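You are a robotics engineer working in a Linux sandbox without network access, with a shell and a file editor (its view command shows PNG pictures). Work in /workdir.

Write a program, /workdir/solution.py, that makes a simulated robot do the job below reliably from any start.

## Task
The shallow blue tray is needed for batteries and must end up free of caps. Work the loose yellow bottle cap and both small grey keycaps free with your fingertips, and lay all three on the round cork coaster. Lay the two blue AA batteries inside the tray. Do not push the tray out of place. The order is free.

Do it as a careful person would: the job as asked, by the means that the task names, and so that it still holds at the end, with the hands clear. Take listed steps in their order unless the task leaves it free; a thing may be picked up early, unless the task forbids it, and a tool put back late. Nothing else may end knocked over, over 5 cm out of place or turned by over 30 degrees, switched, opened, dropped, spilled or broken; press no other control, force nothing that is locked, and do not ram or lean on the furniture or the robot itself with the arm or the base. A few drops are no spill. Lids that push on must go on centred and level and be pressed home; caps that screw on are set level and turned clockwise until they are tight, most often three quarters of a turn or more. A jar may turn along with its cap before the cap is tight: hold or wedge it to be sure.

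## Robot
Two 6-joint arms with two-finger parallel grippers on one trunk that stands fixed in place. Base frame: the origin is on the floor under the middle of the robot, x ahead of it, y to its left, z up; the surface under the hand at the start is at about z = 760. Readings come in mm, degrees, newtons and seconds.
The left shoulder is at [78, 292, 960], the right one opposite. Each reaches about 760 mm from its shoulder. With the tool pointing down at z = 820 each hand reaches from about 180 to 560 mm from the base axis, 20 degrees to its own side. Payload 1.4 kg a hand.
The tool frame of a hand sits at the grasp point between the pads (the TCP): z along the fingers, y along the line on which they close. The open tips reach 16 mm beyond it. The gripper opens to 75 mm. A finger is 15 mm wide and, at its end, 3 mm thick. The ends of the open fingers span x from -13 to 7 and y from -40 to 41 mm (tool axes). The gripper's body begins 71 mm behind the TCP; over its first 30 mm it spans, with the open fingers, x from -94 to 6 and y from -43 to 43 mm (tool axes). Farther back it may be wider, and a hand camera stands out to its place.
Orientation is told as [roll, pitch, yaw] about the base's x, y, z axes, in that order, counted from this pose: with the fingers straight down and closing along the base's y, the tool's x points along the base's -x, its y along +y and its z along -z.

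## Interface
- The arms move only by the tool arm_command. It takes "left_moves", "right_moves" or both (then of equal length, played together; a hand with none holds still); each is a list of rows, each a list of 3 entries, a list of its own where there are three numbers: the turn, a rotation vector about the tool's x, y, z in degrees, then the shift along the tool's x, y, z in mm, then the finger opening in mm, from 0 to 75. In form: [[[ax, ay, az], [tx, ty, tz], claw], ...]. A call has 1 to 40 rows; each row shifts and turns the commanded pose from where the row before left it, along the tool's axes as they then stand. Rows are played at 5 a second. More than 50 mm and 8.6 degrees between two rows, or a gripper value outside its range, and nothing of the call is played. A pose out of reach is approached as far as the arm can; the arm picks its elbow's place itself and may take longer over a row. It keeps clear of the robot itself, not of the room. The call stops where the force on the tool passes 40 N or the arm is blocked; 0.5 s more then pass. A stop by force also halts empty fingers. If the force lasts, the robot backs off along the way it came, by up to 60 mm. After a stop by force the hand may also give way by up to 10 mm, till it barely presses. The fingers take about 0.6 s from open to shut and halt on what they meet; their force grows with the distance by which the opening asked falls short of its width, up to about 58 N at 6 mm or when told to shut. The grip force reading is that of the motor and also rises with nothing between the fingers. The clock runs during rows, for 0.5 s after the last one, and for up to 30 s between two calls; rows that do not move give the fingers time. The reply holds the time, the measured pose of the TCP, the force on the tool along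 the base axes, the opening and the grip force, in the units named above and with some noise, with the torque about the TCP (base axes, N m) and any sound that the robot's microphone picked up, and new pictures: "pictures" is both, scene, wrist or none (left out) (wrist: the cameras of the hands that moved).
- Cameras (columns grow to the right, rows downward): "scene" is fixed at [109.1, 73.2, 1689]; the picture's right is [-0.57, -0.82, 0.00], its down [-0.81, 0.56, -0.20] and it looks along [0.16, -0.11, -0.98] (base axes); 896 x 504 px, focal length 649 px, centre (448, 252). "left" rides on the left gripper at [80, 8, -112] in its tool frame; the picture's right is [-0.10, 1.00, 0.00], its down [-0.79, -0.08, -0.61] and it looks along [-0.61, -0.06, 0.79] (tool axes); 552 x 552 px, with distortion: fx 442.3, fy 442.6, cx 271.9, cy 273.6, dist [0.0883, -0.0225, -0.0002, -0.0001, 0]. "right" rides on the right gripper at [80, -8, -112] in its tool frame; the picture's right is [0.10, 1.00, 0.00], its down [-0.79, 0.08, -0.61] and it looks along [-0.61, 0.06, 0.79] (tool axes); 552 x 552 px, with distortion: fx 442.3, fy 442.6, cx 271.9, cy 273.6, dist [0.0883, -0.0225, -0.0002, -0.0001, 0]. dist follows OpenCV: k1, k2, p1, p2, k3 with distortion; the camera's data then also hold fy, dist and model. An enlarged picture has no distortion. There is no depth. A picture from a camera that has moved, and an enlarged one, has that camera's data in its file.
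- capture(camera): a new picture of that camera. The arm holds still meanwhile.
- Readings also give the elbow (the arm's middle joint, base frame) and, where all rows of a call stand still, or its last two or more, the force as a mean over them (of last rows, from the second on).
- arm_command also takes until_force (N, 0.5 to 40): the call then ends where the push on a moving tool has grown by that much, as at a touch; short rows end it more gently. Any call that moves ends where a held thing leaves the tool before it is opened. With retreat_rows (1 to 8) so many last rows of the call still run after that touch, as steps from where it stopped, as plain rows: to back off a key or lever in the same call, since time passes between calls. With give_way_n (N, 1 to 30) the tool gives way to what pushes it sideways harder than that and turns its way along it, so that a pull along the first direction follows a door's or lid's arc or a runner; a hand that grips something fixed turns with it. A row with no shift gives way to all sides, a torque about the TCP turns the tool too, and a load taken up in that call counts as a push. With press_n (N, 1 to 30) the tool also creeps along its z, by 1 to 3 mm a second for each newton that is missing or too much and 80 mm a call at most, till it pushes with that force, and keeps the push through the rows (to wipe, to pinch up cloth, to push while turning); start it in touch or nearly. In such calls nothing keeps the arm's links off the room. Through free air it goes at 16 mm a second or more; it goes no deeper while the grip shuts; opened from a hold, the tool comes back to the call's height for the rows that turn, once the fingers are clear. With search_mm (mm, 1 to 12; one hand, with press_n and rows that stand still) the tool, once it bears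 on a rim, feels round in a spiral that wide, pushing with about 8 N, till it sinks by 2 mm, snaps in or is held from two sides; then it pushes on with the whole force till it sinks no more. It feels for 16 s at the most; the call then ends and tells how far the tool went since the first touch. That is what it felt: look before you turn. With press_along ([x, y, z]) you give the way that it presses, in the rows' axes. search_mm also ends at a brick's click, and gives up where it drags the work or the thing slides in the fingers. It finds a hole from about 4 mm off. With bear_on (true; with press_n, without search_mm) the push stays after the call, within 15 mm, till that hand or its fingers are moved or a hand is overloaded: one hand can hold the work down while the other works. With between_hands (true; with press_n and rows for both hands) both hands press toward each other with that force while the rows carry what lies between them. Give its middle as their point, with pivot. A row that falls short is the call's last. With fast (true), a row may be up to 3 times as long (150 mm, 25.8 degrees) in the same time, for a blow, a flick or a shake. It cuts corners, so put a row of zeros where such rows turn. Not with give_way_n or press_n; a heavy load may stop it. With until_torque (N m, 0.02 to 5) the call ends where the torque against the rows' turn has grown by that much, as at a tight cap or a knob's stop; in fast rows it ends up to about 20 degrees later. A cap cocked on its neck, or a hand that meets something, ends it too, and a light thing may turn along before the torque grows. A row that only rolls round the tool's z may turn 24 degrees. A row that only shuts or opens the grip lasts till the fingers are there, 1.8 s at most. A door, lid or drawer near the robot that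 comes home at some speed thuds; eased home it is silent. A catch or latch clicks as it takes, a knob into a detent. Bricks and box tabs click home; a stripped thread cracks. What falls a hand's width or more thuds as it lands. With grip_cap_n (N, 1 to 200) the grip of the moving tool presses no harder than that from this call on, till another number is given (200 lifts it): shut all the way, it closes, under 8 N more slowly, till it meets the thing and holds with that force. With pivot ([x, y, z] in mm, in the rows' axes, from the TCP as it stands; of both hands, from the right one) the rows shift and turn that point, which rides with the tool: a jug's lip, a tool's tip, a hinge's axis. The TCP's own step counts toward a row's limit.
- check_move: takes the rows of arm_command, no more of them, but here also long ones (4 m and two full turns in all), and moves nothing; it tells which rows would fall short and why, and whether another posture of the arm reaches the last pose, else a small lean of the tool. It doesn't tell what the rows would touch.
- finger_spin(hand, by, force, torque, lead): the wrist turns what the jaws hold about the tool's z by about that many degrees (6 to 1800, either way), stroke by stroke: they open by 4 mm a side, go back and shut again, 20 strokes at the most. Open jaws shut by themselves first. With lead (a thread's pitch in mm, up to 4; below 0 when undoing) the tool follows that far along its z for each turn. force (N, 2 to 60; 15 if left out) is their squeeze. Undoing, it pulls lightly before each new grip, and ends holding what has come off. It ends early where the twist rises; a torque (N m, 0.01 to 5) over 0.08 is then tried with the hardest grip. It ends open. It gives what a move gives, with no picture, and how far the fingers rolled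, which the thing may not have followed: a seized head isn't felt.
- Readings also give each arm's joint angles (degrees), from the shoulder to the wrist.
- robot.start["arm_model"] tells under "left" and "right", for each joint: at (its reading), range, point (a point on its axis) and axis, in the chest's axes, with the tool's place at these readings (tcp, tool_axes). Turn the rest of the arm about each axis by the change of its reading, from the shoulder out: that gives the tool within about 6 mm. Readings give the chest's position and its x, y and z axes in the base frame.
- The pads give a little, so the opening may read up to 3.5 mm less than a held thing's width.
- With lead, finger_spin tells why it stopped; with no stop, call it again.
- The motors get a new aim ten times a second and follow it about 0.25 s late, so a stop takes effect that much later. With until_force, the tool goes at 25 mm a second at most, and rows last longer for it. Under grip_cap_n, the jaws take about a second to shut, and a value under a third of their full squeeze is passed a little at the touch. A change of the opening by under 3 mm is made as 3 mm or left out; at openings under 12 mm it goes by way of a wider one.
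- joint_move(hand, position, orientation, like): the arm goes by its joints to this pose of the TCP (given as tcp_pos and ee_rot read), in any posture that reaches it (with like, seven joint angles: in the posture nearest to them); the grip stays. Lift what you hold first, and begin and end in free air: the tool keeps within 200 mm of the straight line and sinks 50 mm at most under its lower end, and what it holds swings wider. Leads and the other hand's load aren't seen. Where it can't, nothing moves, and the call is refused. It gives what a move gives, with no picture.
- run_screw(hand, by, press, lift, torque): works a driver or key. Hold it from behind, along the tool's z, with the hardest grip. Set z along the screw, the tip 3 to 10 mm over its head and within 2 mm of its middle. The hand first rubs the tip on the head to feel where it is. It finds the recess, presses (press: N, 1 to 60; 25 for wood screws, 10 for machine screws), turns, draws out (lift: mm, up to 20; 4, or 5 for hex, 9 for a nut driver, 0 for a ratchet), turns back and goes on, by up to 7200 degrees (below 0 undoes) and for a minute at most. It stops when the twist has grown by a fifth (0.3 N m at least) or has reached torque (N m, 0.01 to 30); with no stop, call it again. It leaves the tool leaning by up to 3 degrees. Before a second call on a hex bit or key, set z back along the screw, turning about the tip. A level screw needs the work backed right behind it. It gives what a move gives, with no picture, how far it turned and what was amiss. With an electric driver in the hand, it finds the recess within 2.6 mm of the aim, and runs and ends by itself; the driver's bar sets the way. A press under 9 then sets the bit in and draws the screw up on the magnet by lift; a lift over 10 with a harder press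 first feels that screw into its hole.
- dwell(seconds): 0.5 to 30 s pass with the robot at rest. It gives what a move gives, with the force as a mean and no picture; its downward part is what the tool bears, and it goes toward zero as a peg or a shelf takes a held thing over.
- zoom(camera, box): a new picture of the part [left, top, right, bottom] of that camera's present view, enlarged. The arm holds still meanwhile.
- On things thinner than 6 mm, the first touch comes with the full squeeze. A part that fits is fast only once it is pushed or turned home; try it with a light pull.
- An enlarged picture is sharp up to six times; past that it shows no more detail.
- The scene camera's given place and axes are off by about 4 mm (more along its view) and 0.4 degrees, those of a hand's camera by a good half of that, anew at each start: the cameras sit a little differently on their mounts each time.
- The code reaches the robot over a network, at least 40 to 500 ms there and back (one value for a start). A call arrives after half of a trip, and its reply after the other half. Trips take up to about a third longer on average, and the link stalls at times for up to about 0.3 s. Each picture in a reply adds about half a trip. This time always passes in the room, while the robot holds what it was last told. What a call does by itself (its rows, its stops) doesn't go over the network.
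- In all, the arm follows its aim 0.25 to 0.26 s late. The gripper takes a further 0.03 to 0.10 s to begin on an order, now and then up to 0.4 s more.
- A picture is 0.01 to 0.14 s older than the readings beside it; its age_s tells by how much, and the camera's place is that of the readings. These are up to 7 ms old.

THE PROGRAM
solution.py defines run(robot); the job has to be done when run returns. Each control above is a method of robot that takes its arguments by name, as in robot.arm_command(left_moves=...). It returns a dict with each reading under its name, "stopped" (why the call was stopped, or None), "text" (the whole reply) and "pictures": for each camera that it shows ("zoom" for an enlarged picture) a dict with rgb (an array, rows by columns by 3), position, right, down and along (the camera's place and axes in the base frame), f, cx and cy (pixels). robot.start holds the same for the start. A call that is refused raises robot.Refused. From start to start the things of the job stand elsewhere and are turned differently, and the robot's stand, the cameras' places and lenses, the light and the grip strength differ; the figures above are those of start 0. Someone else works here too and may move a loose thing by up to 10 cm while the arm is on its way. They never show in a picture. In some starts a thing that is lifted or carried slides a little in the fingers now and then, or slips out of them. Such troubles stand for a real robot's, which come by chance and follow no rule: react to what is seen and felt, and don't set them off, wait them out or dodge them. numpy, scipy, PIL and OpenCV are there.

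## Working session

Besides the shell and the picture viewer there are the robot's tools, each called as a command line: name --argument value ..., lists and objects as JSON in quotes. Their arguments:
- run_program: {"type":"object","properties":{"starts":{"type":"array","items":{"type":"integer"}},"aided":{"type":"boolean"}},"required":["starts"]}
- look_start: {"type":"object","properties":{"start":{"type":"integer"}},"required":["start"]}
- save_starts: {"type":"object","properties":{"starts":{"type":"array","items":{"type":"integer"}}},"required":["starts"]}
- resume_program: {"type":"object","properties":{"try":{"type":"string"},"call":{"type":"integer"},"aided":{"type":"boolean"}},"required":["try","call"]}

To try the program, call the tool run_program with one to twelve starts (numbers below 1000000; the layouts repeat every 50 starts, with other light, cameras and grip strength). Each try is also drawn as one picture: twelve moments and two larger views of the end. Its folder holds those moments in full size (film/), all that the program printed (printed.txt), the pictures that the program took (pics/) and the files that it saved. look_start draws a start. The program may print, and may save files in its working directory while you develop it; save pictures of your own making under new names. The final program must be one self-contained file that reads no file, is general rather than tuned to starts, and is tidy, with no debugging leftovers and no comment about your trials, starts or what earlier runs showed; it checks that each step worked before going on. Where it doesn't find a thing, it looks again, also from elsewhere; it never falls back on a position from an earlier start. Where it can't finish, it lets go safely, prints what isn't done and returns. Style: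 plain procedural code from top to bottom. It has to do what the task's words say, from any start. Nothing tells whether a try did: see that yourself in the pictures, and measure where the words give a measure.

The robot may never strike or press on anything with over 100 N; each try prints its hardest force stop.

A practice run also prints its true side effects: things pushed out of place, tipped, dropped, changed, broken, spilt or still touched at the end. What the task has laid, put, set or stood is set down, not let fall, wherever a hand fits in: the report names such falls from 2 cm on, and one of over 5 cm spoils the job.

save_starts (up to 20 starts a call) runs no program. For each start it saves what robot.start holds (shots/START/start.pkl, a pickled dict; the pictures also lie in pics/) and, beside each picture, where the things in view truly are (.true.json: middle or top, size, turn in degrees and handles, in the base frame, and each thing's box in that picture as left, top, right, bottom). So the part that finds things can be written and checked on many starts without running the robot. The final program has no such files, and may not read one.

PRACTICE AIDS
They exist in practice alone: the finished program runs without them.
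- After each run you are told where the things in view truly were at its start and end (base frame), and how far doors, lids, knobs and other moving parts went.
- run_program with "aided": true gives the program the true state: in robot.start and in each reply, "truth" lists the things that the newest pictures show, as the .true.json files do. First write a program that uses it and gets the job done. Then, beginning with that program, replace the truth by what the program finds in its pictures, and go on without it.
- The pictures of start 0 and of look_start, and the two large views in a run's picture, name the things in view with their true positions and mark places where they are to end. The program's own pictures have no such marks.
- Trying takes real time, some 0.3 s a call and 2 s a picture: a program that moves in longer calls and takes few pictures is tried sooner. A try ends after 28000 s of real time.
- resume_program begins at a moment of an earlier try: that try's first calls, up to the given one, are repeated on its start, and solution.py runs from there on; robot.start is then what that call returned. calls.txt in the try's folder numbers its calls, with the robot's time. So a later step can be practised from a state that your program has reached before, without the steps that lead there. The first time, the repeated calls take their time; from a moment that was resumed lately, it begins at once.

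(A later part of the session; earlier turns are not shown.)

View /workdir/dev/s1.png

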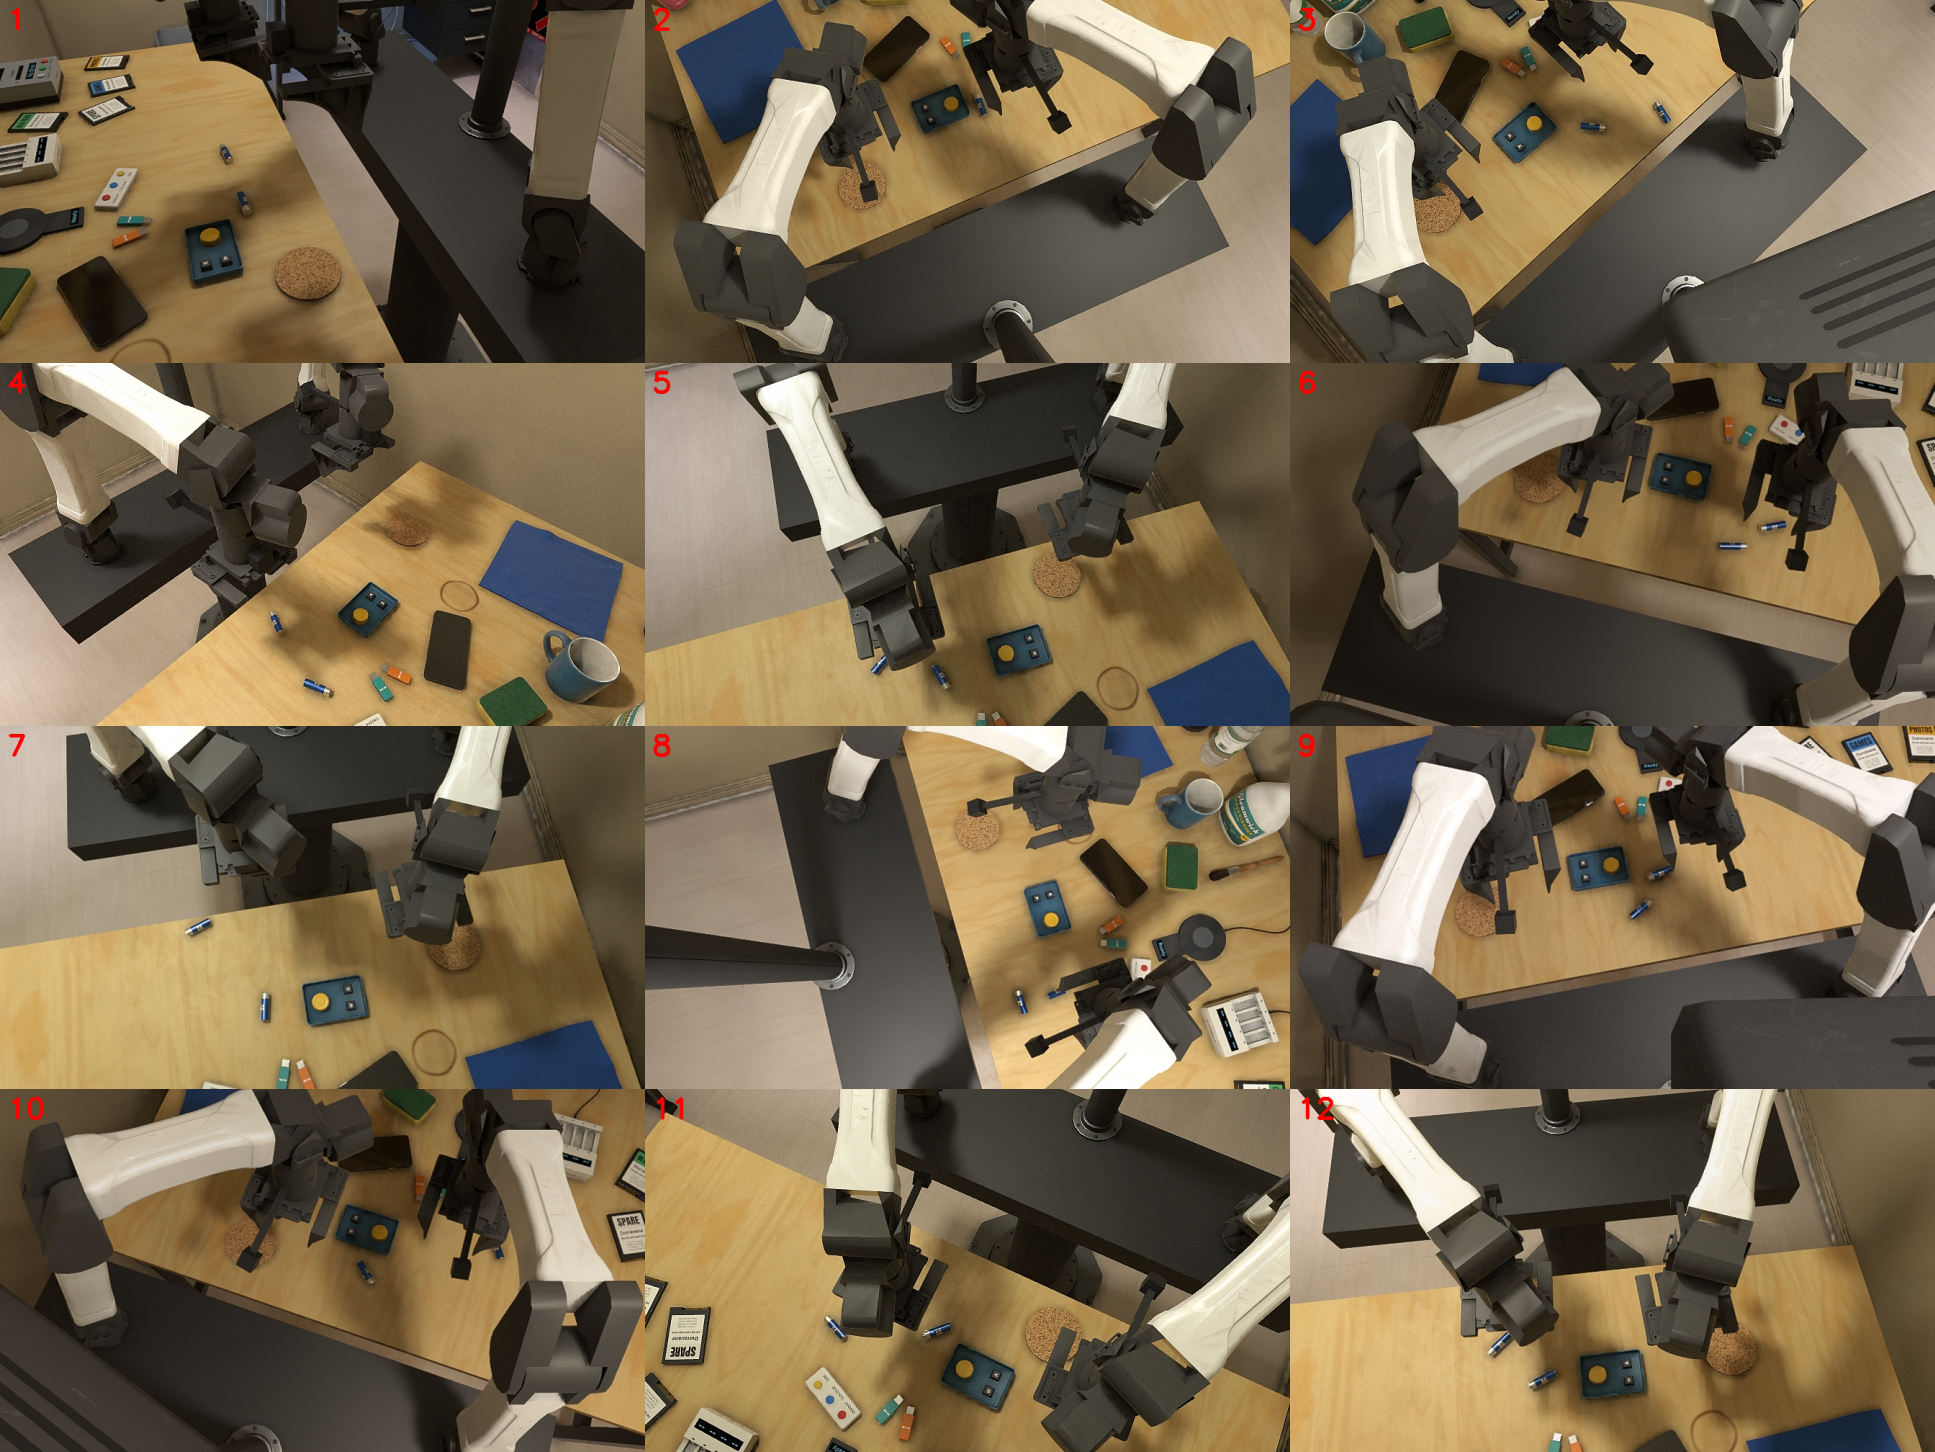

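```bash
cd /workdir; cat > dev/list2.py <<'E'
import json,glob,pickle,sys
for i in range(200):
    try: s=pickle.load(open(f'shots/{i}/start.pkl','rb'))
    except: continue
    th={}
    for c in ['scene','left','right']:
        for t in json.load(open(f'shots/{i}/pics/000_{c}.true.json'))['things']:
            if 'centre' in t: th[(t['name'],tuple(t['centre']))]=t
    o=[]
    for (n,c),t in sorted(th.items()):
        if n in ['coaster','alkaline battery','battery tray']: o.append(f"{n[:4]}{tuple(int(x) for x in c)}/{int(t['yaw'])}")
    print(i,' '.join(o), s['pictures']['scene']['f'], s['pictures']['left']['f'], s['pictures']['scene']['position'])
E
python3 dev/list2.py
```

```text
0 alka(286, -127, 767)/-43 alka(410, -224, 767)/129 batt(450, 0, 767)/180 coas(374, 208, 763)/2 648.7 442.3 [ 109.1   73.2 1689. ]
1 alka(383, -40, 767)/-87 alka(387, -193, 767)/97 batt(450, 50, 767)/180 coas(323, 137, 763)/-58 667.8 442.3 [ 446.4  578.4 1328.4]
2 alka(375, -133, 767)/175 alka(402, -301, 767)/14 batt(400, -50, 767)/180 coas(313, 164, 763)/86 617.1 442.3 [ 110.3   14.3 1684. ]
3 alka(242, -232, 767)/168 alka(316, -108, 767)/41 batt(400, 0, 767)/180 coas(408, 232, 763)/-146 692.4 442.3 [  95.4   53.4 1751.1]
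4 alka(384, -148, 767)/-23 alka(534, -188, 767)/-160 batt(500, 0, 767)/-180 coas(432, 241, 763)/157 547.4 442.3 [ 724.3 -380.1 1461.9]
5 alka(448, -308, 767)/-55 alka(507, -207, 767)/-165 batt(500, -50, 767)/-180 coas(375, 79, 763)/74 600.5 442.3 [ 596.7 -181.1 1627.1]
6 alka(338, -175, 767)/103 alka(394, -240, 767)/-65 batt(450, -50, 767)/180 coas(381, 217, 763)/11 692.4 442.3 [  72.3  -11.6 1684.1]
7 alka(322, -232, 767)/110 alka(491, -126, 767)/-10 batt(500, 0, 767)/180 coas(434, 240, 763)/22 692.4 442.3 [ 609.7  -34.1 1681.2]
8 alka(289, -171, 767)/-88 alka(370, -175, 767)/-175 batt(400, 0, 767)/180 coas(306, 216, 763)/163 583.4 442.3 [ 198.4  -83.3 1667.6]
9 alka(303, -14, 767)/120 alka(369, -65, 767)/-77 batt(400, 50, 767)/-180 coas(357, 285, 763)/36 692.4 442.3 [  42.2   94.1 1671. ]
10 alka(316, -75, 767)/49 alka(449, -298, 767)/-148 batt(400, -50, 767)/180 coas(303, 156, 763)/13 692.4 442.3 [  35.9  -81.5 1676.7]
11 alka(411, -98, 767)/136 alka(484, -262, 767)/70 batt(450, 0, 767)/180 coas(327, 90, 763)/68 692.4 442.3 [ 531.1   15.  1643.2]
12 alka(374, -145, 767)/130 alka(446, -72, 767)/112 batt(450, 50, 767)/180 coas(426, 266, 763)/97 692.4 442.3 [ 619.8   31.8 1638.7]
13 alka(311, -173, 767)/-121 alka(462, -182, 767)/1 batt(400, 0, 767)/180 coas(283, 175, 763)/74 692.4 442.3 [  18.7  -77.8 1651.4]
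14 alka(438, -60, 767)/-76 alka(516, -136, 767)/-108 batt(450, 50, 767)/180 coas(353, 278, 763)/101 692.4 442.3 [ 492.9   48.1 1688.2]
15 alka(403, -228, 767)/12 alka(471, 4, 767)/-78 batt(400, 0, 767)/180 coas(369, 148, 763)/173 611.2 442.3 [ 264.8   53.4 1659. ]
16 alka(318, -117, 767)/-53 alka(374, -100, 767)/114 batt(450, 0, 767)/180 coas(399, 240, 763)/-156 687.3 442.3 [  60.4  106.4 1668.9]
17 alka(308, -46, 767)/96 alka(337, -211, 767)/-173 batt(400, 0, 767)/180 coas(293, 90, 763)/-89 615.0 442.3 [ 133.7  -57.3 1624.2]
18 alka(230, -234, 767)/-50 alka(401, -302, 767)/101 batt(400, -50, 767)/180 coas(311, 106, 763)/152 664.5 442.3 [ -75.8 -131.9 1651.9]
19 alka(279, -128, 767)/-142 alka(420, -183, 767)/88 batt(400, 0, 767)/180 coas(405, 225, 763)/-84 692.4 442.3 [  21.8  -96.7 1684. ]
20 alka(221, -71, 767)/-82 alka(300, -76, 767)/66 batt(400, 0, 767)/180 coas(363, 226, 763)/-78 659.9 442.3 [ 138.6   79.4 1710.1]
21 alka(374, -119, 767)/-59 alka(482, -121, 767)/73 batt(450, 50, 767)/180 coas(466, 252, 763)/-87 573.3 442.3 [ 764.4  562.8 1348.7]
22 alka(267, -67, 767)/-142 alka(478, -152, 767)/-38 batt(450, 50, 767)/180 coas(363, 294, 763)/129 628.0 442.3 [ 480.8   74.6 1698.1]
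23 alka(437, -191, 767)/135 alka(545, -184, 767)/-147 batt(500, -50, 767)/180 coas(355, 93, 763)/-7 692.4 442.3 [ 589.9  -20.7 1626.5]
24 alka(315, -160, 767)/155 alka(409, -139, 767)/84 batt(400, 50, 767)/180 coas(346, 291, 763)/-80 692.4 442.3 [ 491.9   13.2 1668.2]
25 alka(384, -259, 767)/-5 alka(461, -195, 767)/-51 batt(450, -50, 767)/180 coas(323, 122, 763)/99 650.1 442.3 [ 312.9  173.7 1639.8]
26 alka(375, -205, 767)/39 alka(419, -91, 767)/169 batt(400, 50, 767)/180 coas(407, 190, 763)/81 611.8 442.3 [ 192.9  -29.8 1688.1]
27 alka(457, -187, 767)/-137 alka(487, -251, 767)/-58 batt(450, -50, 767)/180 coas(391, 118, 763)/-48 660.7 442.3 [ 529.1 -250.7 1619.1]
28 alka(287, -100, 767)/124 alka(485, -185, 767)/-153 batt(450, 0, 767)/180 coas(324, 104, 763)/12 607.6 442.3 [ 407.3  -41.6 1666.1]
29 alka(323, -216, 767)/108 alka(561, -295, 767)/-51 batt(500, -50, 767)/180 coas(456, 154, 763)/-37 569.2 442.3 [ 798.7  497.9 1314.1]
30 alka(348, -112, 767)/-104 alka(488, -144, 767)/-170 batt(450, 50, 767)/180 coas(382, 201, 763)/-158 692.4 442.3 [  16.6  157.2 1616.8]
31 alka(410, -153, 767)/130 alka(524, -100, 767)/42 batt(500, 0, 767)/180 coas(471, 218, 763)/-97 692.4 442.3 [ 652.4   31.9 1629.4]
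32 alka(383, -252, 767)/-136 alka(415, -73, 767)/-167 batt(500, 0, 767)/180 coas(507, 143, 763)/165 692.4 442.3 [ 630.2 -484.9 1526.6]
33 alka(369, -348, 767)/162 alka(485, -148, 767)/-128 batt(450, -50, 767)/180 coas(439, 104, 763)/86 692.4 442.3 [ 363.2   83.6 1693.6]
34 alka(412, -327, 767)/83 alka(423, -147, 767)/-37 batt(400, -50, 767)/180 coas(342, 184, 763)/53 692.4 442.3 [ 530.8  -37.9 1692.2]
35 alka(474, -168, 767)/128 alka(530, -319, 767)/70 batt(500, -50, 767)/180 coas(475, 211, 763)/-108 669.3 442.3 [ 477.5 -823.3 1145.2]
36 alka(409, -93, 767)/57 alka(540, -151, 767)/-75 batt(500, 0, 767)/180 coas(384, 213, 763)/-108 692.4 442.3 [ 258.6   -6.7 1685.7]
37 alka(421, -235, 767)/-12 alka(490, -173, 767)/30 batt(450, 0, 767)/180 coas(317, 93, 763)/-166 643.2 442.3 [ 535.2  115.9 1599. ]
38 alka(287, -115, 767)/-121 alka(520, -172, 767)/-115 batt(450, 50, 767)/180 coas(340, 279, 763)/-164 627.3 442.3 [ 565.2   90.7 1692.4]
39 alka(271, -338, 767)/-177 alka(416, -310, 767)/-47 batt(400, -50, 767)/180 coas(384, 225, 763)/54 692.4 442.3 [ 400.6  -74.6 1765.2]
```

```bash
cd /workdir; cat > dev/base.py <<'E'
import numpy as np, pickle, cv2
from scipy.spatial.transform import Rotation as Rot
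DOWN = np.diag([-1.0, 1.0, -1.0])
LOG=[]
def rot_of(rpy): return Rot.from_euler('xyz', rpy, degrees=True).as_matrix() @ DOWN
def pose(r,h): return np.array(r[h+'_tcp_pos'],float), rot_of(r[h+'_ee_rot'])
def rows(p0,R0,p1,R1,claw,step=40,turn=8):
    rv=Rot.from_matrix(R0.T@R1).as_rotvec(degrees=True)
    n=int(max(1,np.ceil(np.linalg.norm(p1-p0)/step),np.ceil(np.linalg.norm(rv)/turn)))
    out=[];R=R0
    for i in range(n):
        out.append([list(map(float,rv/n)),list(map(float,R.T@(p1-p0)/n)),float(claw)])
        R=R@Rot.from_rotvec(rv/n,degrees=True).as_matrix()
    return out
CMD={}
def go(robot,h,p,rpy,claw,tag='',step=40,hold=0,**kw):
    p=np.array(p,float);R=rot_of(rpy)
    rw=rows(*CMD[h],p,R,claw,step)+[[[0,0,0],[0,0,0],float(claw)]]*hold
    r=robot.arm_command(**{h+'_moves':rw},**kw)
    CMD[h]=(p,R)
    print(tag,h,'cmd',p.round(1),rpy,'err',(np.array(r[h+'_tcp_pos'])-p).round(1),r[h+'_ee_rot'],'F',r[h+'_contact_force'],'w',r[h+'_width'],r[h+'_grip_force'],'t',r['time'],r['stopped'])
    LOG.append((tag,h,p,rpy,dict(r)))
    return r
def keep(tag,h,r):
    LOG.append((tag,h,None,None,dict(r))); return r
def save():
    pickle.dump(LOG,open('log.pkl','wb'))
def true(r,name): return [t for t in r['truth'] if t['name']==name and 'centre' in t]
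E
cat > dev/e1.py <<'E'
def run(robot):
    s=robot.start
    print(type(s['truth']), str(s['truth'])[:300])
    T=s['truth'] if isinstance(s['truth'],list) else s['truth']['things']
    tr=np.array([t for t in T if t['name']=='battery tray' and 'centre' in t][0]['centre'])
    for h in ['left','right']: CMD[h]=pose(s,h)
    keep('start','left',s)
    go(robot,'right',[300,-300,960],[0,0,0],75,'park')
    h='left'
    x,y=tr[:2]
    r=go(robot,h,[x,y,900],[0,0,0],75,'a',pictures='both')
    print(r['text'])
    print(r.keys())
    r=keep('z1',h,robot.zoom(camera='left',box=[130,30,420,320]))
    print(r['text'], r.keys(), {k:(v if k!='rgb' else v.shape) for k,v in r['pictures']['zoom'].items()})
    go(robot,h,[x,y,900],[0,0,0],75,'still')
    go(robot,h,[x,y,900],[0,0,0],75,'still',hold=3)
    for k in range(4): go(robot,h,[x,y+2*(k+1),900],[0,0,0],75,'y+2')
    for k in range(4): go(robot,h,[x,y+8-2*(k+1),900],[0,0,0],75,'y-2')
    for k in range(4): go(robot,h,[x+2*(k+1),y,900],[0,0,0],75,'x+2')
    for k in range(4): go(robot,h,[x+8-2*(k+1),y,900],[0,0,0],75,'x-2')
    for k in range(4): go(robot,h,[x,y,900-2*(k+1)],[0,0,0],75,'z-2')
    for k in range(4): go(robot,h,[x,y,892+2*(k+1)],[0,0,0],75,'z+2')
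    go(robot,h,[x,y,860],[0,0,0],50,'b',pictures='wrist')
    go(robot,h,[x,y,830],[0,0,0],30,'c',pictures='wrist')
    keep('z2',h,robot.zoom(camera='left',box=[130,30,420,320]))
    go(robot,h,[x,y,830],[0,0,0],0,'d',hold=3,pictures='wrist')
    keep('z3',h,robot.zoom(camera='left',box=[220,160,330,270]))
    go(robot,h,[x,y,840],[0,0,-90],45,'e',pictures='both')
    keep('z4',h,robot.zoom(camera='left',box=[130,30,420,320]))
    save()
E
cat dev/base.py dev/e1.py > solution.py
```

```text
(no output)
```

run_program --starts '[0]' --aided true

```text
start 0: the program ran to its end; ended at 35 s after 36 calls; force stops 0; side effects: none; picture: runs/004_start0/film.png
truly, at the start (base frame, mm): lid middle [450.0, -25.0, 770.0], turned 180.0 degrees; coaster middle [374.0, 208.0, 763.0], turned 2.0 degrees; spare w keycap middle [465.0, 28.0, 768.0], turned 180.0 degrees; spare a keycap middle [435.0, 28.0, 768.0], turned 180.0 degrees; alkaline battery middle [410.0, -224.0, 767.0], turned 129.0 degrees; battery tray top [450.0, 0.0, 763.0], turned 180.0 degrees; alkaline battery middle [286.0, -127.0, 767.0], turned -43.0 degrees; battery tray middle [450.0, 0.0, 767.0], turned 180.0 degrees; mobile phone middle [615.0, 37.0, 764.0], turned -156.0 degrees; orange memory stick middle [572.0, -73.0, 764.0], turned -76.0 degrees; teal memory stick middle [564.0, -110.0, 764.0], turned -108.0 degrees; remote dim key middle [582.0, -238.0, 771.0], slid to -0.0 (shut 0.0, open 2.0); light strip remote middle [590.0, -205.0, 765.0], turned 180.0 degrees; remote colour key middle [595.0, -207.0, 771.0], slid to -0.0 (shut 0.0, open 2.0); remote power key middle [607.0, -177.0, 771.0], slid to -0.0 (shut 0.0, open 2.0); microfibre cloth middle [693.0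, 345.0, 763.0], its own corners [[799.0, 480.0, 763.0], [561.0, 451.0, 763.0], [586.0, 210.0, 764.0], [829.0, 238.0, 764.0]], 100% lying open
truly, at the end (base frame, mm): lid middle [450.0, -25.0, 770.0], turned 180.0 degrees; coaster middle [374.0, 208.0, 763.0], turned 2.0 degrees; spare w keycap middle [465.0, 28.0, 768.0], turned 180.0 degrees; spare a keycap middle [435.0, 28.0, 768.0], turned 180.0 degrees; alkaline battery middle [410.0, -224.0, 767.0], turned 129.0 degrees; battery tray top [450.0, 0.0, 763.0], turned 180.0 degrees; alkaline battery middle [286.0, -127.0, 767.0], turned -43.0 degrees; battery tray middle [450.0, 0.0, 767.0], turned 180.0 degrees; orange memory stick middle [572.0, -73.0, 764.0], turned -76.0 degrees; mobile phone middle [615.0, 37.0, 764.0], turned -156.0 degrees; teal memory stick middle [564.0, -110.0, 764.0], turned -108.0 degrees; remote power key middle [607.0, -177.0, 771.0], slid to -0.0 (shut 0.0, open 2.0); light strip remote middle [590.0, -205.0, 765.0], turned 180.0 degrees; remote colour key middle [595.0, -207.0, 771.0], slid to -0.0 (shut 0.0, open 2.0); remote dim key middle [582.0, -238.0, 771.0], slid to -0.0 (shut 0.0, open 2.0); sponge middle [750.0, 5.0, 776.0]
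truly, parts that move: remote dim key slides from 0 (shut) to 2 (open) mm: -0 at the start, -0 to -0 on the way, -0 at the end; remote colour key slides from 0 (shut) to 2 (open) mm: -0 at the start, -0 to -0 on the way, -0 at the end; remote power key slides from 0 (shut) to 2 (open) mm: -0 at the start, -0 to -0 on the way, -0 at the end
 None
x+2 left cmd [452.   0. 900.] [0, 0, 0] err [-18.2  28.9   8.8] [-0.9, -0.7, -0.1] F [-8.2, 4.8, -1.4] w 75.0 0.1 t 14.1 None
x+2 left cmd [454.   0. 900.] [0, 0, 0] err [-17.6  27.9   8.2] [-1.1, -1.1, -0.1] F [-6.6, 4.8, -2.5] w 75.0 0.1 t 14.9 None
x+2 left cmd [456.   0. 900.] [0, 0, 0] err [-18.6  27.5   8.1] [-1.2, -1.2, -0.1] F [-6.4, 3.4, -1.9] w 75.0 0.1 t 15.8 None
x+2 left cmd [458.   0. 900.] [0, 0, 0] err [-20.5  27.5   8.1] [-1.2, -1.2, -0.1] F [-5.4, 3.9, -1.8] w 75.0 0.0 t 16.7 None
x-2 left cmd [456.   0. 900.] [0, 0, 0] err [-19.1  27.6   7.3] [-1.1, -1.1, -0.1] F [2.0, -1.3, 1.0] w 75.0 0.0 t 17.5 None
x-2 left cmd [454.   0. 900.] [0, 0, 0] err [-22.6  30.6  -2.1] [-0.4, 0.1, -0.1] F [6.6, -3.7, 0.4] w 75.0 0.0 t 18.4 None
x-2 left cmd [452.   0. 900.] [0, 0, 0] err [-22.6  31.4  -1.8] [-0.4, 0.1, -0.1] F [8.7, -4.9, 2.2] w 75.0 0.1 t 19.3 None
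x-2 left cmd [450.   0. 900.] [0, 0, 0] err [-21.9  31.8  -1.9] [-0.4, 0.2, -0.1] F [8.2, -4.1, 0.9] w 75.0 0.0 t 20.1 None
z-2 left cmd [450.   0. 898.] [0, 0, 0] err [-22.3  31.4  -1.9] [-0.4, 0.1, -0.1] F [7.3, -4.0, 1.3] w 75.0 0.1 t 21.0 None
z-2 left cmd [450.   0. 896.] [0, 0, 0] err [-21.4  31.   -0.4] [-0.6, -0.1, -0.1] F [8.6, -4.7, 1.1] w 75.0 0.2 t 21.9 None
z-2 left cmd [450.   0. 894.] [0, 0, 0] err [-22.3  31.5  -1. ] [-0.4, 0.1, -0.1] F [7.5, -4.0, 1.4] w 75.0 0.1 t 22.7 None
z-2 left cmd [450.   0. 892.] [0, 0, 0] err [-21.6  31.    0.7] [-0.5, -0.1, -0.1] F [10.6, -6.8, 2.4] w 75.0 0.1 t 23.6 None
z+2 left cmd [450.   0. 894.] [0, 0, 0] err [-22.1  31.4  -2. ] [-0.4, 0.0, -0.1] F [2.6, -1.0, 0.1] w 75.0 0.1 t 24.5 None
z+2 left cmd [450.   0. 896.] [0, 0, 0] err [-23.1  32.1  -3.6] [-0.3, 0.3, -0.1] F [-0.5, 0.7, -2.4] w 75.0 0.0 t 25.3 None
z+2 left cmd [450.   0. 898.] [0, 0, 0] err [-20.9  30.4   1.1] [-0.8, -0.5, -0.1] F [9.0, -4.8, 2.4] w 75.0 0.1 t 26.3 None
z+2 left cmd [450.   0. 900.] [0, 0, 0] err [-22.6  31.4  -0.6] [-0.5, -0.1, -0.1] F [-2.1, 2.2, -1.3] w 75.0 0.1 t 27.2 None
b left cmd [450.   0. 860.] [0, 0, 0] err [-21.7  29.9   0.8] [-0.4, -0.3, -0.1] F [11.1, -7.3, 0.2] w 50.0 0.0 t 28.1 None
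c left cmd [450.   0. 830.] [0, 0, 0] err [-19.8  28.4   8.8] [-0.9, -0.9, 0.0] F [-0.6, 0.6, 0.5] w 30.0 0.0 t 29.5 None
d left cmd [450.   0. 830.] [0, 0, 0] err [-19.9  28.4   8.7] [-0.8, -0.9, 0.0] F [-2.0, 1.3, 0.5] w 0.0 44.2 t 31.5 None
e left cmd [450.   0. 840.] [0, 0, -90] err [-21.6  31.3  -1.8] [-0.1, 0.0, -89.5] F [9.4, -6.0, -0.6] w 44.7 0.0 t 34.9 None
```

```bash
cd /workdir; ls -R runs/004_start0 | head -60; head -c 6000 runs/004_start0/printed.txt; cat runs/004_start0/calls.txt | head -8
```

```text
runs/004_start0:
calls.txt
film
film.png
log.pkl
pics
printed.txt
solution.py

runs/004_start0/film:
00_0s.png
01_3s.png
02_3s.png
03_9s.png
04_14s.png
05_19s.png
06_19s.png
07_24s.png
08_30s.png
09_35s.png
10_35s.png
11_35s.png

runs/004_start0/pics:
000_left.json
000_left.png
000_right.json
000_right.png
000_scene.json
000_scene.png
002_left.json
002_left.png
002_scene.json
002_scene.png
003_zoom.json
003_zoom.png
034_left.json
034_left.png
035_left.json
035_left.png
037_zoom.json
037_zoom.png
038_left.json
038_left.png
039_zoom.json
039_zoom.png
040_left.json
040_left.png
040_scene.json
040_scene.png
041_zoom.json
041_zoom.png
<class 'list'> [{'name': 'lid', 'centre': [450.0, -25.0, 770.0], 'size': [32.0, 32.0, 13.0], 'yaw': 180.0, 'tilt': 0, 'foot_top_z': [764.0, 777.0]}, {'name': 'coaster', 'centre': [374.0, 208.0, 763.0], 'size': [100.0, 100.0, 6.0], 'yaw': 2.0, 'tilt': 0, 'foot_top_z': [760.0, 766.0]}, {'name': 'spare w keycap', 'ce
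park right cmd [ 300. -300.  960.] [0, 0, 0] err [1.  1.4 0.3] [-0.2, 0.3, -0.2] F [4.5, 0.6, 1.8] w 75.0 0.1 t 1.8 None
a left cmd [450.   0. 900.] [0, 0, 0] err [-17.6  30.2   9.9] [-0.9, -0.7, -0.2] F [-8.0, 4.6, -1.4] w 75.0 0.1 t 3.4 None
time: 3.4
left_tcp_pos: [432.4, 30.2, 909.9]
left_ee_rot: [-0.9, -0.7, -0.2]
left_contact_force: [-8.0, 4.6, -1.4]
left_wrist_torque: [-0.07, -0.01, -0.05]
left_width: 75.0
left_grip_force: 0.1
left_joint angles: [32.8, 58.5, 0.0, 33.1, 87.3, 89.6, 32.7]
left_elbow: [266.0, 167.0, 1098.0]
left hand out of reach, approached as far as the arm can: row 5 (row 5: joint 4 at its end (1 is at the shoulder); short by 34.0 mm and 0.0 degrees)
right_tcp_pos: [300.9, -298.9, 960.2]
right_ee_rot: [-0.2, 0.4, -0.2]
right_contact_force: [3.3, -0.8, 1.3]
right_wrist_torque: [0.02, 0.01, -0.03]
right_width: 75.0
right_grip_force: 0.1
right_joint angles: [0.3, 3.3, 0.0, 105.7, 71.3, 90.2, 0.5]
right_elbow: [95.1, -299.8, 1224.0]
left joints allow a turn about the tool's z of: [0.0, -80.0]
chest position: [0.1, -0.0, 960.0]
chest axes: [[1.0, 0.0, 0.0], [0.0, 1.0, 0.0], [0.0, 0.0, 1.0]]
dict_keys(['stopped', 'text', 'time', 'left_tcp_pos', 'left_ee_rot', 'left_contact_force', 'left_wrist_torque', 'left_width', 'left_grip_force', 'left_joint angles', 'left_elbow', 'left hand out of reach, approached as far as the arm can', 'right_tcp_pos', 'right_ee_rot', 'right_contact_force', 'right_wrist_torque', 'right_width', 'right_grip_force', 'right_joint angles', 'right_elbow', "left joints allow a turn about the tool's z of", 'chest position', 'chest axes', 'truth', 'pictures'])
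1.92 times; it has an f, cx and cy of its own dict_keys(['stopped', 'text', '1.92 times; it has an f, cx and cy of its own', 'truth', 'pictures']) {'position': array([ 351.7,   40.4, 1020.5]), 'right': array([ 0.1003,  0.9948, -0.0144]), 'down': array([ 0.7796, -0.0696,  0.6224]), 'along': array([ 0.6182, -0.0736, -0.7826]), 'f': 850.3, 'cx': 270.0, 'cy': 459.9, 'age_s': 0.032, 'rgb': (552, 552, 3)}
still left cmd [450.   0. 900.] [0, 0, 0] err [-17.6  30.1   9.9] [-0.9, -0.7, -0.2] F [-6.4, 4.7, -1.3] w 75.0 0.0 t 4.7 None
still left cmd [450.   0. 900.] [0, 0, 0] err [-17.5  30.1   9.9] [-0.9, -0.7, -0.2] F [-6.2, 4.3, -2.0] w 75.0 0.0 t 6.2 None
y+2 left cmd [450.   2. 900.] [0, 0, 0] err [-17.3  28.    9.3] [-0.9, -0.7, -0.2] F [8.6, -4.6, 2.9] w 75.0 0.1 t 7.1 None
y+2 left cmd [450.   4. 900.] [0, 0, 0] err [-19.3  28.2   3.5] [-0.3, 0.1, -0.1] F [8.7, -5.7, 1.0] w 75.0 0.2 t 8.0 None
y+2 left cmd [450.   6. 900.] [0, 0, 0] err [-19.5  27.7   1.6] [-0.2, 0.4, 0.0] F [5.9, -4.6, 1.1] w 75.0 0.0 t 8.9 None
y+2 left cmd [450.   8. 900.] [0, 0, 0] err [-20.9  27.5  -0.8] [0.0, 0.7, 0.0] F [3.4, -2.9, -0.7] w 75.0 0.1 t 9.7 None
y-2 left cmd [450.   6. 900.] [0, 0, 0] err [-20.4  28.1   1.8] [-0.2, 0.4, -0.1] F [-3.2, 2.5, -2.3] w 75.0 0.0 t 10.6 None
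y-2 left cmd [450.   4. 900.] [0, 0, 0] err [-19.8  28.8   4.3] [-0.4, 0.0, -0.2] F [-3.4, 2.8, -1.1] w 75.0 0.1 t 11.5 None
y-2 left cmd [450.   2. 900.] [0, 0, 0] err [-18.3  28.6   9.4] [-0.8, -0.6, -0.2] F [-7.7, 4.6, -2.2] w 75.0 0.1 t 12.4 None
y-2 left cmd [450.   0. 900.] [0, 0, 0] err [-17.6  29.5   9.5] [-0.8, -0.7, -0.1] F [0.8, -0.2, -0.5] w 75.0 0.0 t 13.2 None
x+2 left cmd [452.   0. 900.] [0, 0, 0] err [-18.2  28.9   8.8] [-0.9, -0.7, -0.1] F [-8.2, 4.8, -1.4] w 75.0 0.1 t 14.1 None
x+2 left cmd [454.   0. 900.] [0, 0, 0] err [-17.6  27.9   8.2] [-1.1, -1.1, -0.1] F [-6.6, 4.8, -2.5] w 75.0 0.1 t 14.9 None
x+2 left cmd [456.   0. 900.] [0, 0, 0] err [-18.6  27.5   8.1] [-1.2, -1.2, -0.1] F [-6.4, 3.4, -1.9] w 75.0 0.1 t 15.8 None
x+2 left cmd [458.   0. 900.] [0, 0, 0] err [-20.5  27.5   8.1] [-1.2, -1.2, -0.1] F [-5.4, 3.9, -1.8] w 75.0 0.0 t 16.7 None
x-2 left cmd [456.   0. 900.] [0, 0, 0] err [-19.1  27.6   7.3] [-1.1, -1.1, -0.1] F [2.0, -1.3, 1.0] w 75.0 0.0 t 17.5 None
x-2 left cmd [454.   0. 900.] [0, 0, 0] err [-22.6  30.6  -2.1] [-0.4, 0.1, -0.1] F [6.6, -3.7, 0.4] w 75.0 0.0 t 18.4 None
x-2 left cmd [452.   0. 900.] [0, 0, 0] err [-22.6  31.4  -1.8] [-0.4, 0.1, -0.1] F [8.7, -4.9, 2.2] w 75.0 0.1 t 19.3 None
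x-2 left cmd [450.   0. 900.] [0, 0, 0] err [-21.9  31.8  -1.9] [-0.4, 0.2, -0.1] F [8.2, -4.1, 0.9] w 75.0 0.0 t 20.1 None
z-2 left cmd [450.   0. 898.] [0, 0, 0] err [-22.3  31.4  -1.9] [-0.4, 0.1, -0.1] F [7.3, -4.0, 1.3] w 75.0 0.1 t 21.0 None
z-2 left cmd [450.   0. 896.] [0, 0, 0] err [-21.4  31.   -0.4] [-0.6, -0.1, -0.1] F [8.6, -4.7, 1.1] w 75.0 0.2 t 21.9 None
z-2 left cmd [450.   0. 894.] [0, 0, 0] err [-22.3  31.5  -1. ] [-0.4, 0.1, -0.1] F [7.5, -4.0, 1.4] w 75.0 0.1 t 22.7 None
z-2 left cmd [450.   0. 892.] [0, 0, 0] err [-21.6  31.    0.7] [-0.5, -0.1, -0.1] F [10.6, -6.8, 2.4] w 75.0 0.1 t 23.6 None
z+2 left cmd [450.   0. 894.] [0, 0, 0] err [-22.1  31.4  -2. ] [-0.4, 0.0, -0.1] F [2.6, -1.0, 0.1] w 75.0 0.1 t 24.5 None
z+2 left cmd [450.   0. 896.] [0, 0, 0] err [-23.1  32.1  -3.6] [-0.3, 0.3, -0.1] F [-0.5, 0.7, -2.4] w 75.0 0.0 t 25.3 None
z+2 left cmd [450.   0. 898.] [0, 0, 0] err [-20.9  30.4   1.1] [-0.8, -0.5, -0.1] F [9.0, -4.8, 2.4] w 75.0 0.1 t 26.3 None
z+2 left cmd [450.   0. 900.] [0, 0, 0] err [-22.6  31.4  -0.6] [-0.5, -0.1, -0.1] F [-2.1, 2.2, -1.3] w 75.0 0.1 t 27.2 None
b left cmd [450.   0. 860.] [0, 0, 0] err [-21.7  29.9   0.8] [-0.4, -0.3, -0.1] F [11.1, -7.3, 0.2] w 50.0 0.0 t 28.1 None
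c left cmd [450.   0. 830.] [0, 0, 0] err [-19.8  28.4   8.8] [-0.9, -0.9, 0.0] F [-0.6, 0.6, 0.5] w 30.0 0.0 t 29.5 None
d left cmd [450.   0. 830.] [0, 0, 0] err [-19.9  28.4   8.7] [-0.8, -0.9, 0.0] F [-2.0, 1.3, 0.5] w 0.0 44.2 t 31.5 None
e left cmd [450.   0. 840.] [0, 0, -90] err [1 1.8 s arm_command
2 3.4 s arm_command
3 3.8 s zoom
4 4.7 s arm_command
5 6.2 s arm_command
6 7.1 s arm_command
7 8.0 s arm_command
8 8.9 s arm_command
```

View /workdir/runs/004_start0/film.png

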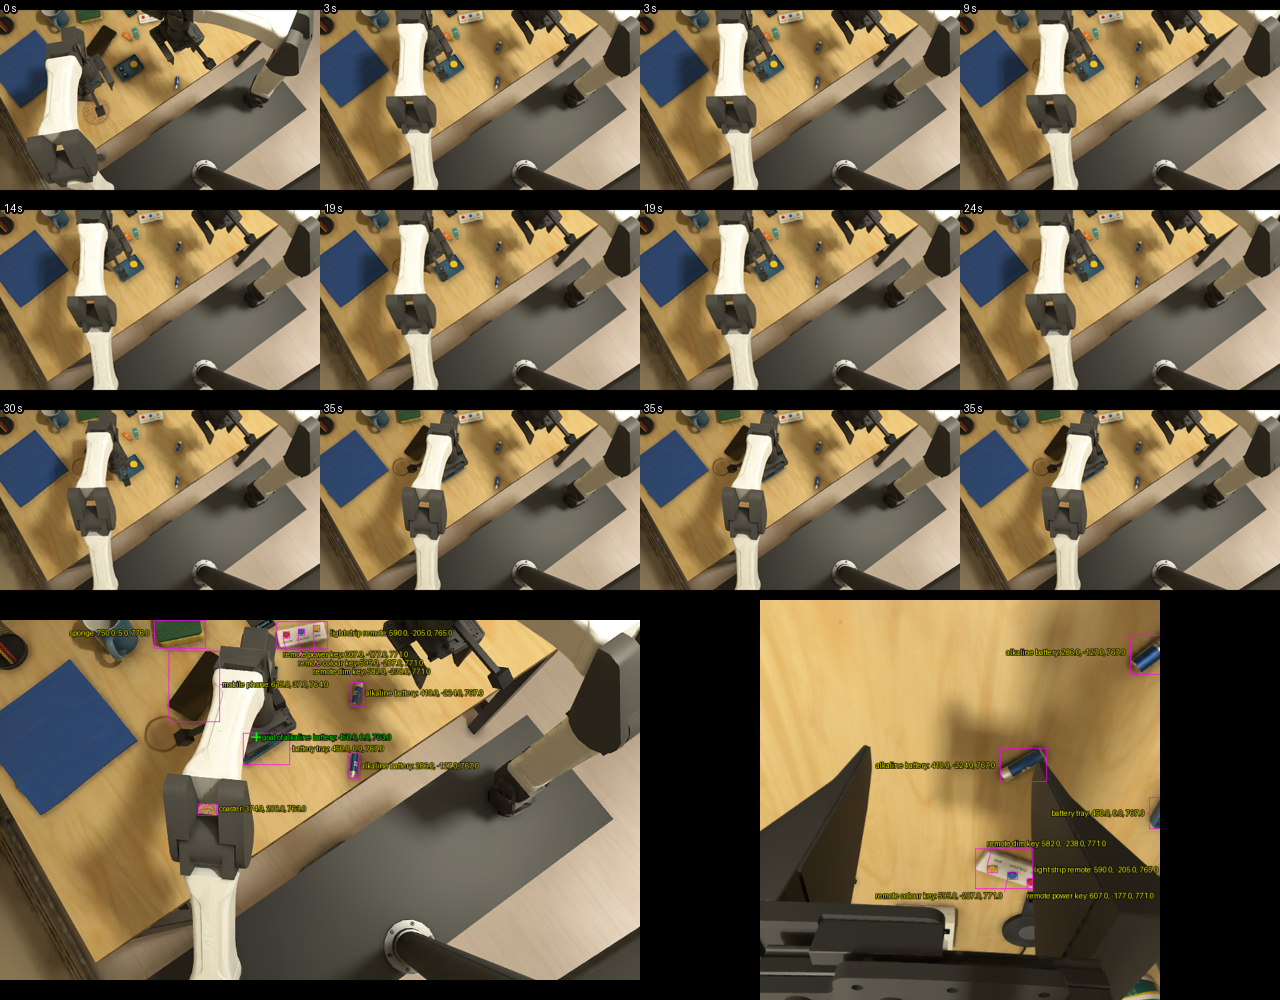

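```bash
cd /workdir; cat > dev/kin.py <<'E'
import numpy as np, pickle
from scipy.spatial.transform import Rotation as Rot
from scipy.optimize import least_squares
DOWN = np.diag([-1.0, 1.0, -1.0])
def rot_of(rpy): return Rot.from_euler('xyz', rpy, degrees=True).as_matrix() @ DOWN
J=[0,1,3,4,5,6]
def fk(m,q,chest=np.array([0,0,960.])):
    R=np.eye(3);t=np.zeros(3)
    for j,a in zip(J,q):
        Rj=Rot.from_rotvec(np.array(m['axis'][j])/np.linalg.norm(m['axis'][j])*np.radians(a-m['at'][j])).as_matrix()
        p=np.array(m['point'][j])
        t=t+R@(p-Rj@p);R=R@Rj
    return R@np.array(m['tcp'])+t+chest, R@np.array(m['tool_axes']).T
def ik(m,p,R,q0=None):
    q0=np.array([m['at'][j] for j in J]) if q0 is None else q0
    def f(q):
        a,b=fk(m,q); return np.r_[a-p,200*Rot.from_matrix(R.T@b).as_rotvec()]
    s=least_squares(f,q0)
    return s.x,np.linalg.norm(s.fun)
if __name__=='__main__':
    s=pickle.load(open('shots/0/start.pkl','rb'));m=s['arm_model']['left']
    L=pickle.load(open('runs/004_start0/log.pkl','rb'))
    for tag,h,p,rpy,r in L:
        if 'left_joint angles' in r and tag in 'abcde':
            q=np.array(r['left_joint angles'])[J]; a,b=fk(m,q); print(tag,q,(a-r['left_tcp_pos']).round(1))
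    print(fk(m,[0,0,90,0,90,0]))
    for z in [778,820,860,900,950]:
        for lean in [0,10,20,30]:
            o=[]
            for r in range(150,760,10):
                q,e=ik(m,np.array([60+r,300,z]),rot_of([0,-lean,0]))
                ok=e<1 and all(m['range'][j][0]+1<a<m['range'][j][1]-1 for j,a in zip(J,q))
                if ok:o.append(r)
            print(z,lean,min(o),max(o))
E
python3 dev/kin.py; cd runs/004_start0/pics; python3 -c "
import cv2,numpy as np
f=['034_left','035_left','037_zoom','038_left','039_zoom','040_left']
i=[cv2.imread(a+'.png') for a in f]
cv2.imwrite('/workdir/dev/v.png',np.vstack([np.hstack(i[:3]),np.hstack(i[3:])]))"
```

```text
a [32.8 58.5 33.1 87.3 89.6 32.7] [0.1 0.1 0.3]
b [33.2 56.  49.1 74.4 89.8 33.1] [-0.  -0.3  0.3]
c [33.2 56.2 53.7 68.9 89.8 33.2] [-0.2  0.   0.1]
d [33.2 56.2 53.7 68.9 89.8 33.2] [-0.1  0.   0.2]
e [ 40.3  54.2  57.8  68.   89.9 -49.2] [-0.1 -0.4 -0.4]
(array([ 565.34884417,  300.02643762, 1239.97433978]), array([[-1.63713838e-04,  7.70706867e-05,  1.00003488e+00],
       [-6.83839905e-05,  1.00003474e+00, -7.94789842e-05],
       [-1.00000239e+00, -5.52788516e-05, -1.51413752e-04]]))
778 0 150 490
778 10 150 530
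778 20 150 570
778 30 180 610
820 0 150 480
820 10 150 520
820 20 150 560
820 30 150 610
860 0 150 470
860 10 150 510
860 20 150 550
860 30 150 600
900 0 150 450
900 10 150 500
900 20 150 540
900 30 150 590
950 0 150 410
950 10 150 470
950 20 150 520
950 30 150 570
```

View /workdir/dev/v.png

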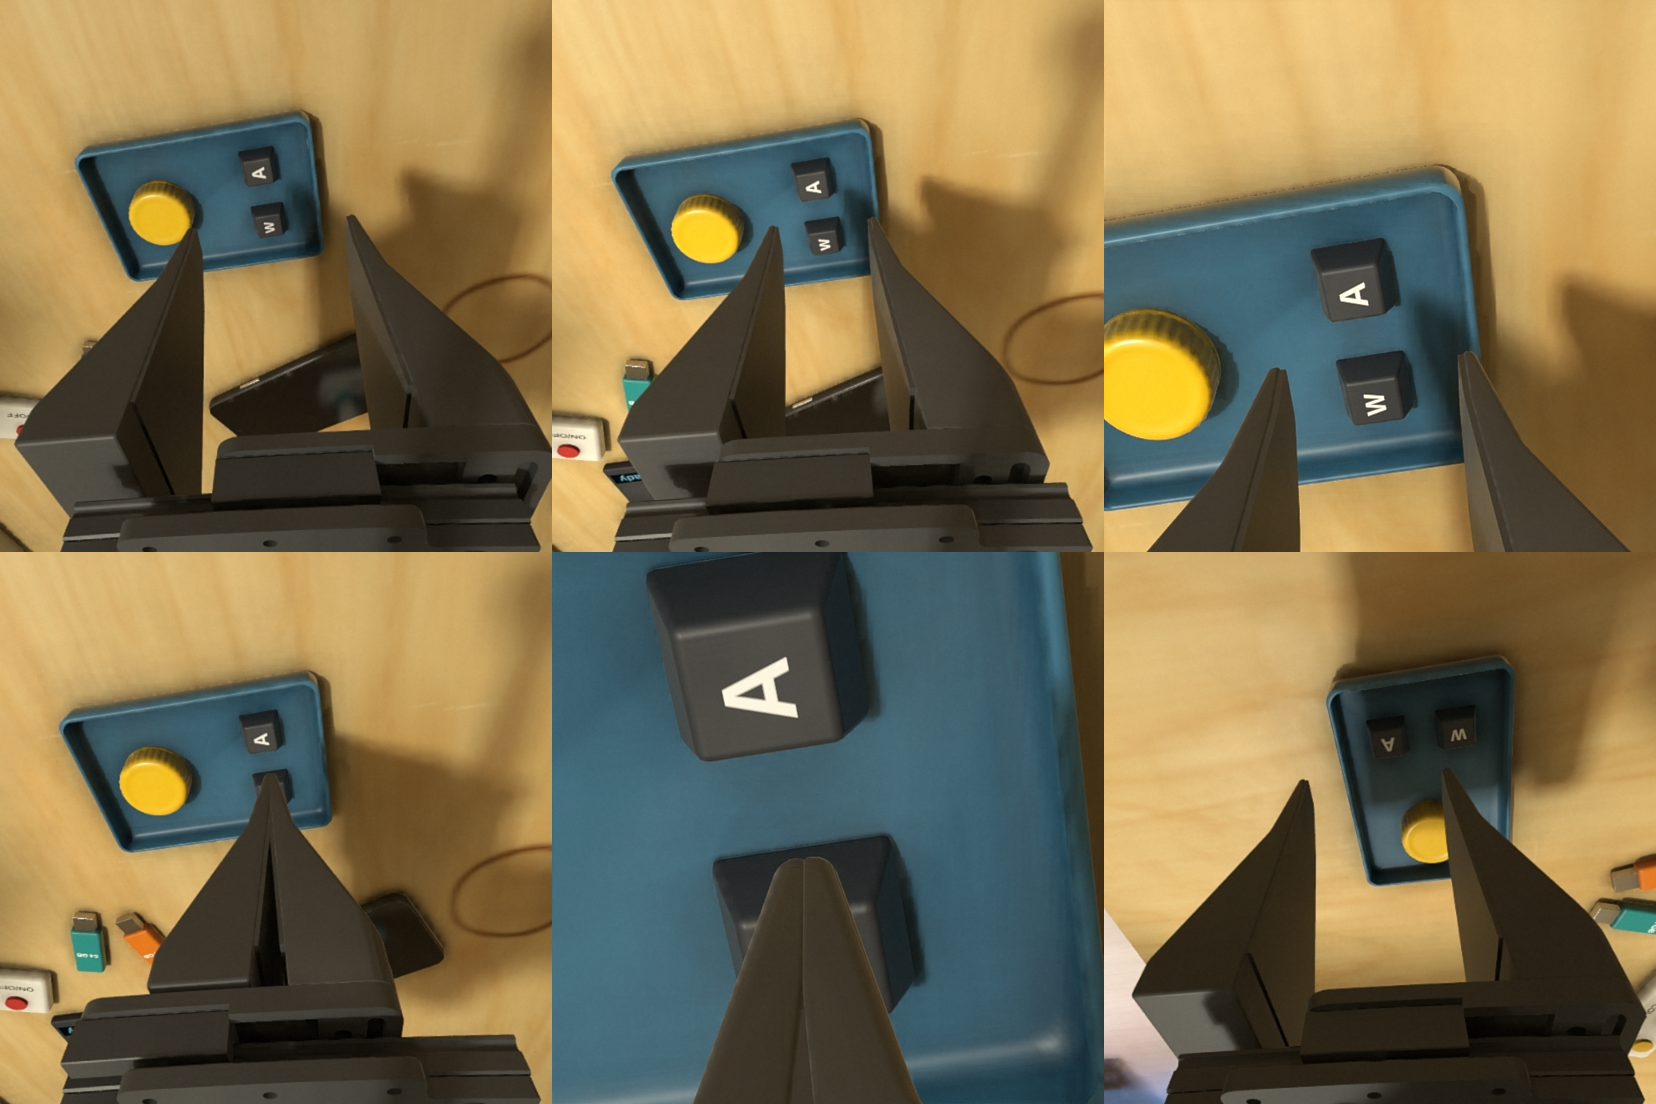

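```bash
cd /workdir; cat > dev/e2.py <<'E'
def run(robot):
    s=robot.start
    tr=np.array(true(s,'battery tray')[0]['centre'])
    for h in ['left','right']: CMD[h]=pose(s,h)
    keep('start','left',s)
    go(robot,'right',[260,-330,960],[0,0,0],75,'park')
    h='left'
    x,y=tr[:2]
    o=[0,-25,-20]
    go(robot,h,[x,y,880],o,50,'a',pictures='wrist')
    rng=np.random.default_rng(1)
    for k in range(8): go(robot,h,[x,y,880-3*(k+1)],o,50,'z-3',pictures='wrist' if k==7 else 'none')
    for k in range(8): go(robot,h,[x,y,856+3*(k+1)],o,50,'z+3',pictures='wrist' if k==7 else 'none')
    for k in range(5): go(robot,h,[x,y+2*(k+1),880],o,50,'y+2',pictures='wrist' if k==4 else 'none')
    for k in range(5): go(robot,h,[x,y+10-2*(k+1),880],o,50,'y-2',pictures='wrist' if k==4 else 'none')
    for st in [40,10,3]:
        go(robot,h,[x,y,880],o,50,'up',step=40)
        go(robot,h,[x,y,850],o,50,'dn%d'%st,step=st)
        go(robot,h,[x,y,820],o,50,'dn%d'%st,step=st,pictures='wrist')
        go(robot,h,[x,y,820],o,50,'hold',hold=5)
    for k in range(14):
        o=[rng.uniform(-5,5),rng.uniform(-30,-22),rng.uniform(-60,0)]
        go(robot,h,[x+rng.uniform(-20,10),y+rng.uniform(-10,20),rng.uniform(825,880)],o,75,'r',hold=1,pictures='wrist')
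    go(robot,h,[300,300,940],[0,0,0],75,'park')
    keep('zs',h,robot.capture(camera='scene'))
    p=s['pictures']['scene'];v=tr-p['position'];u=p['cx']+p['f']*(v@p['right'])/(v@p['along']);w=p['cy']+p['f']*(v@p['down'])/(v@p['along'])
    keep('zs',h,robot.zoom(camera='scene',box=[int(u-75),int(w-50),int(u+75),int(w+50)]))
    h='right'
    for k in range(14):
        o=[rng.uniform(-5,5),rng.uniform(-30,-22),rng.uniform(0,60)]
        go(robot,h,[x+rng.uniform(-20,10),y+rng.uniform(-20,10),rng.uniform(825,880)],o,75,'r',hold=1,pictures='wrist')
    save()
E
cat dev/base.py dev/e2.py > solution.py
```

```text
(no output)
```

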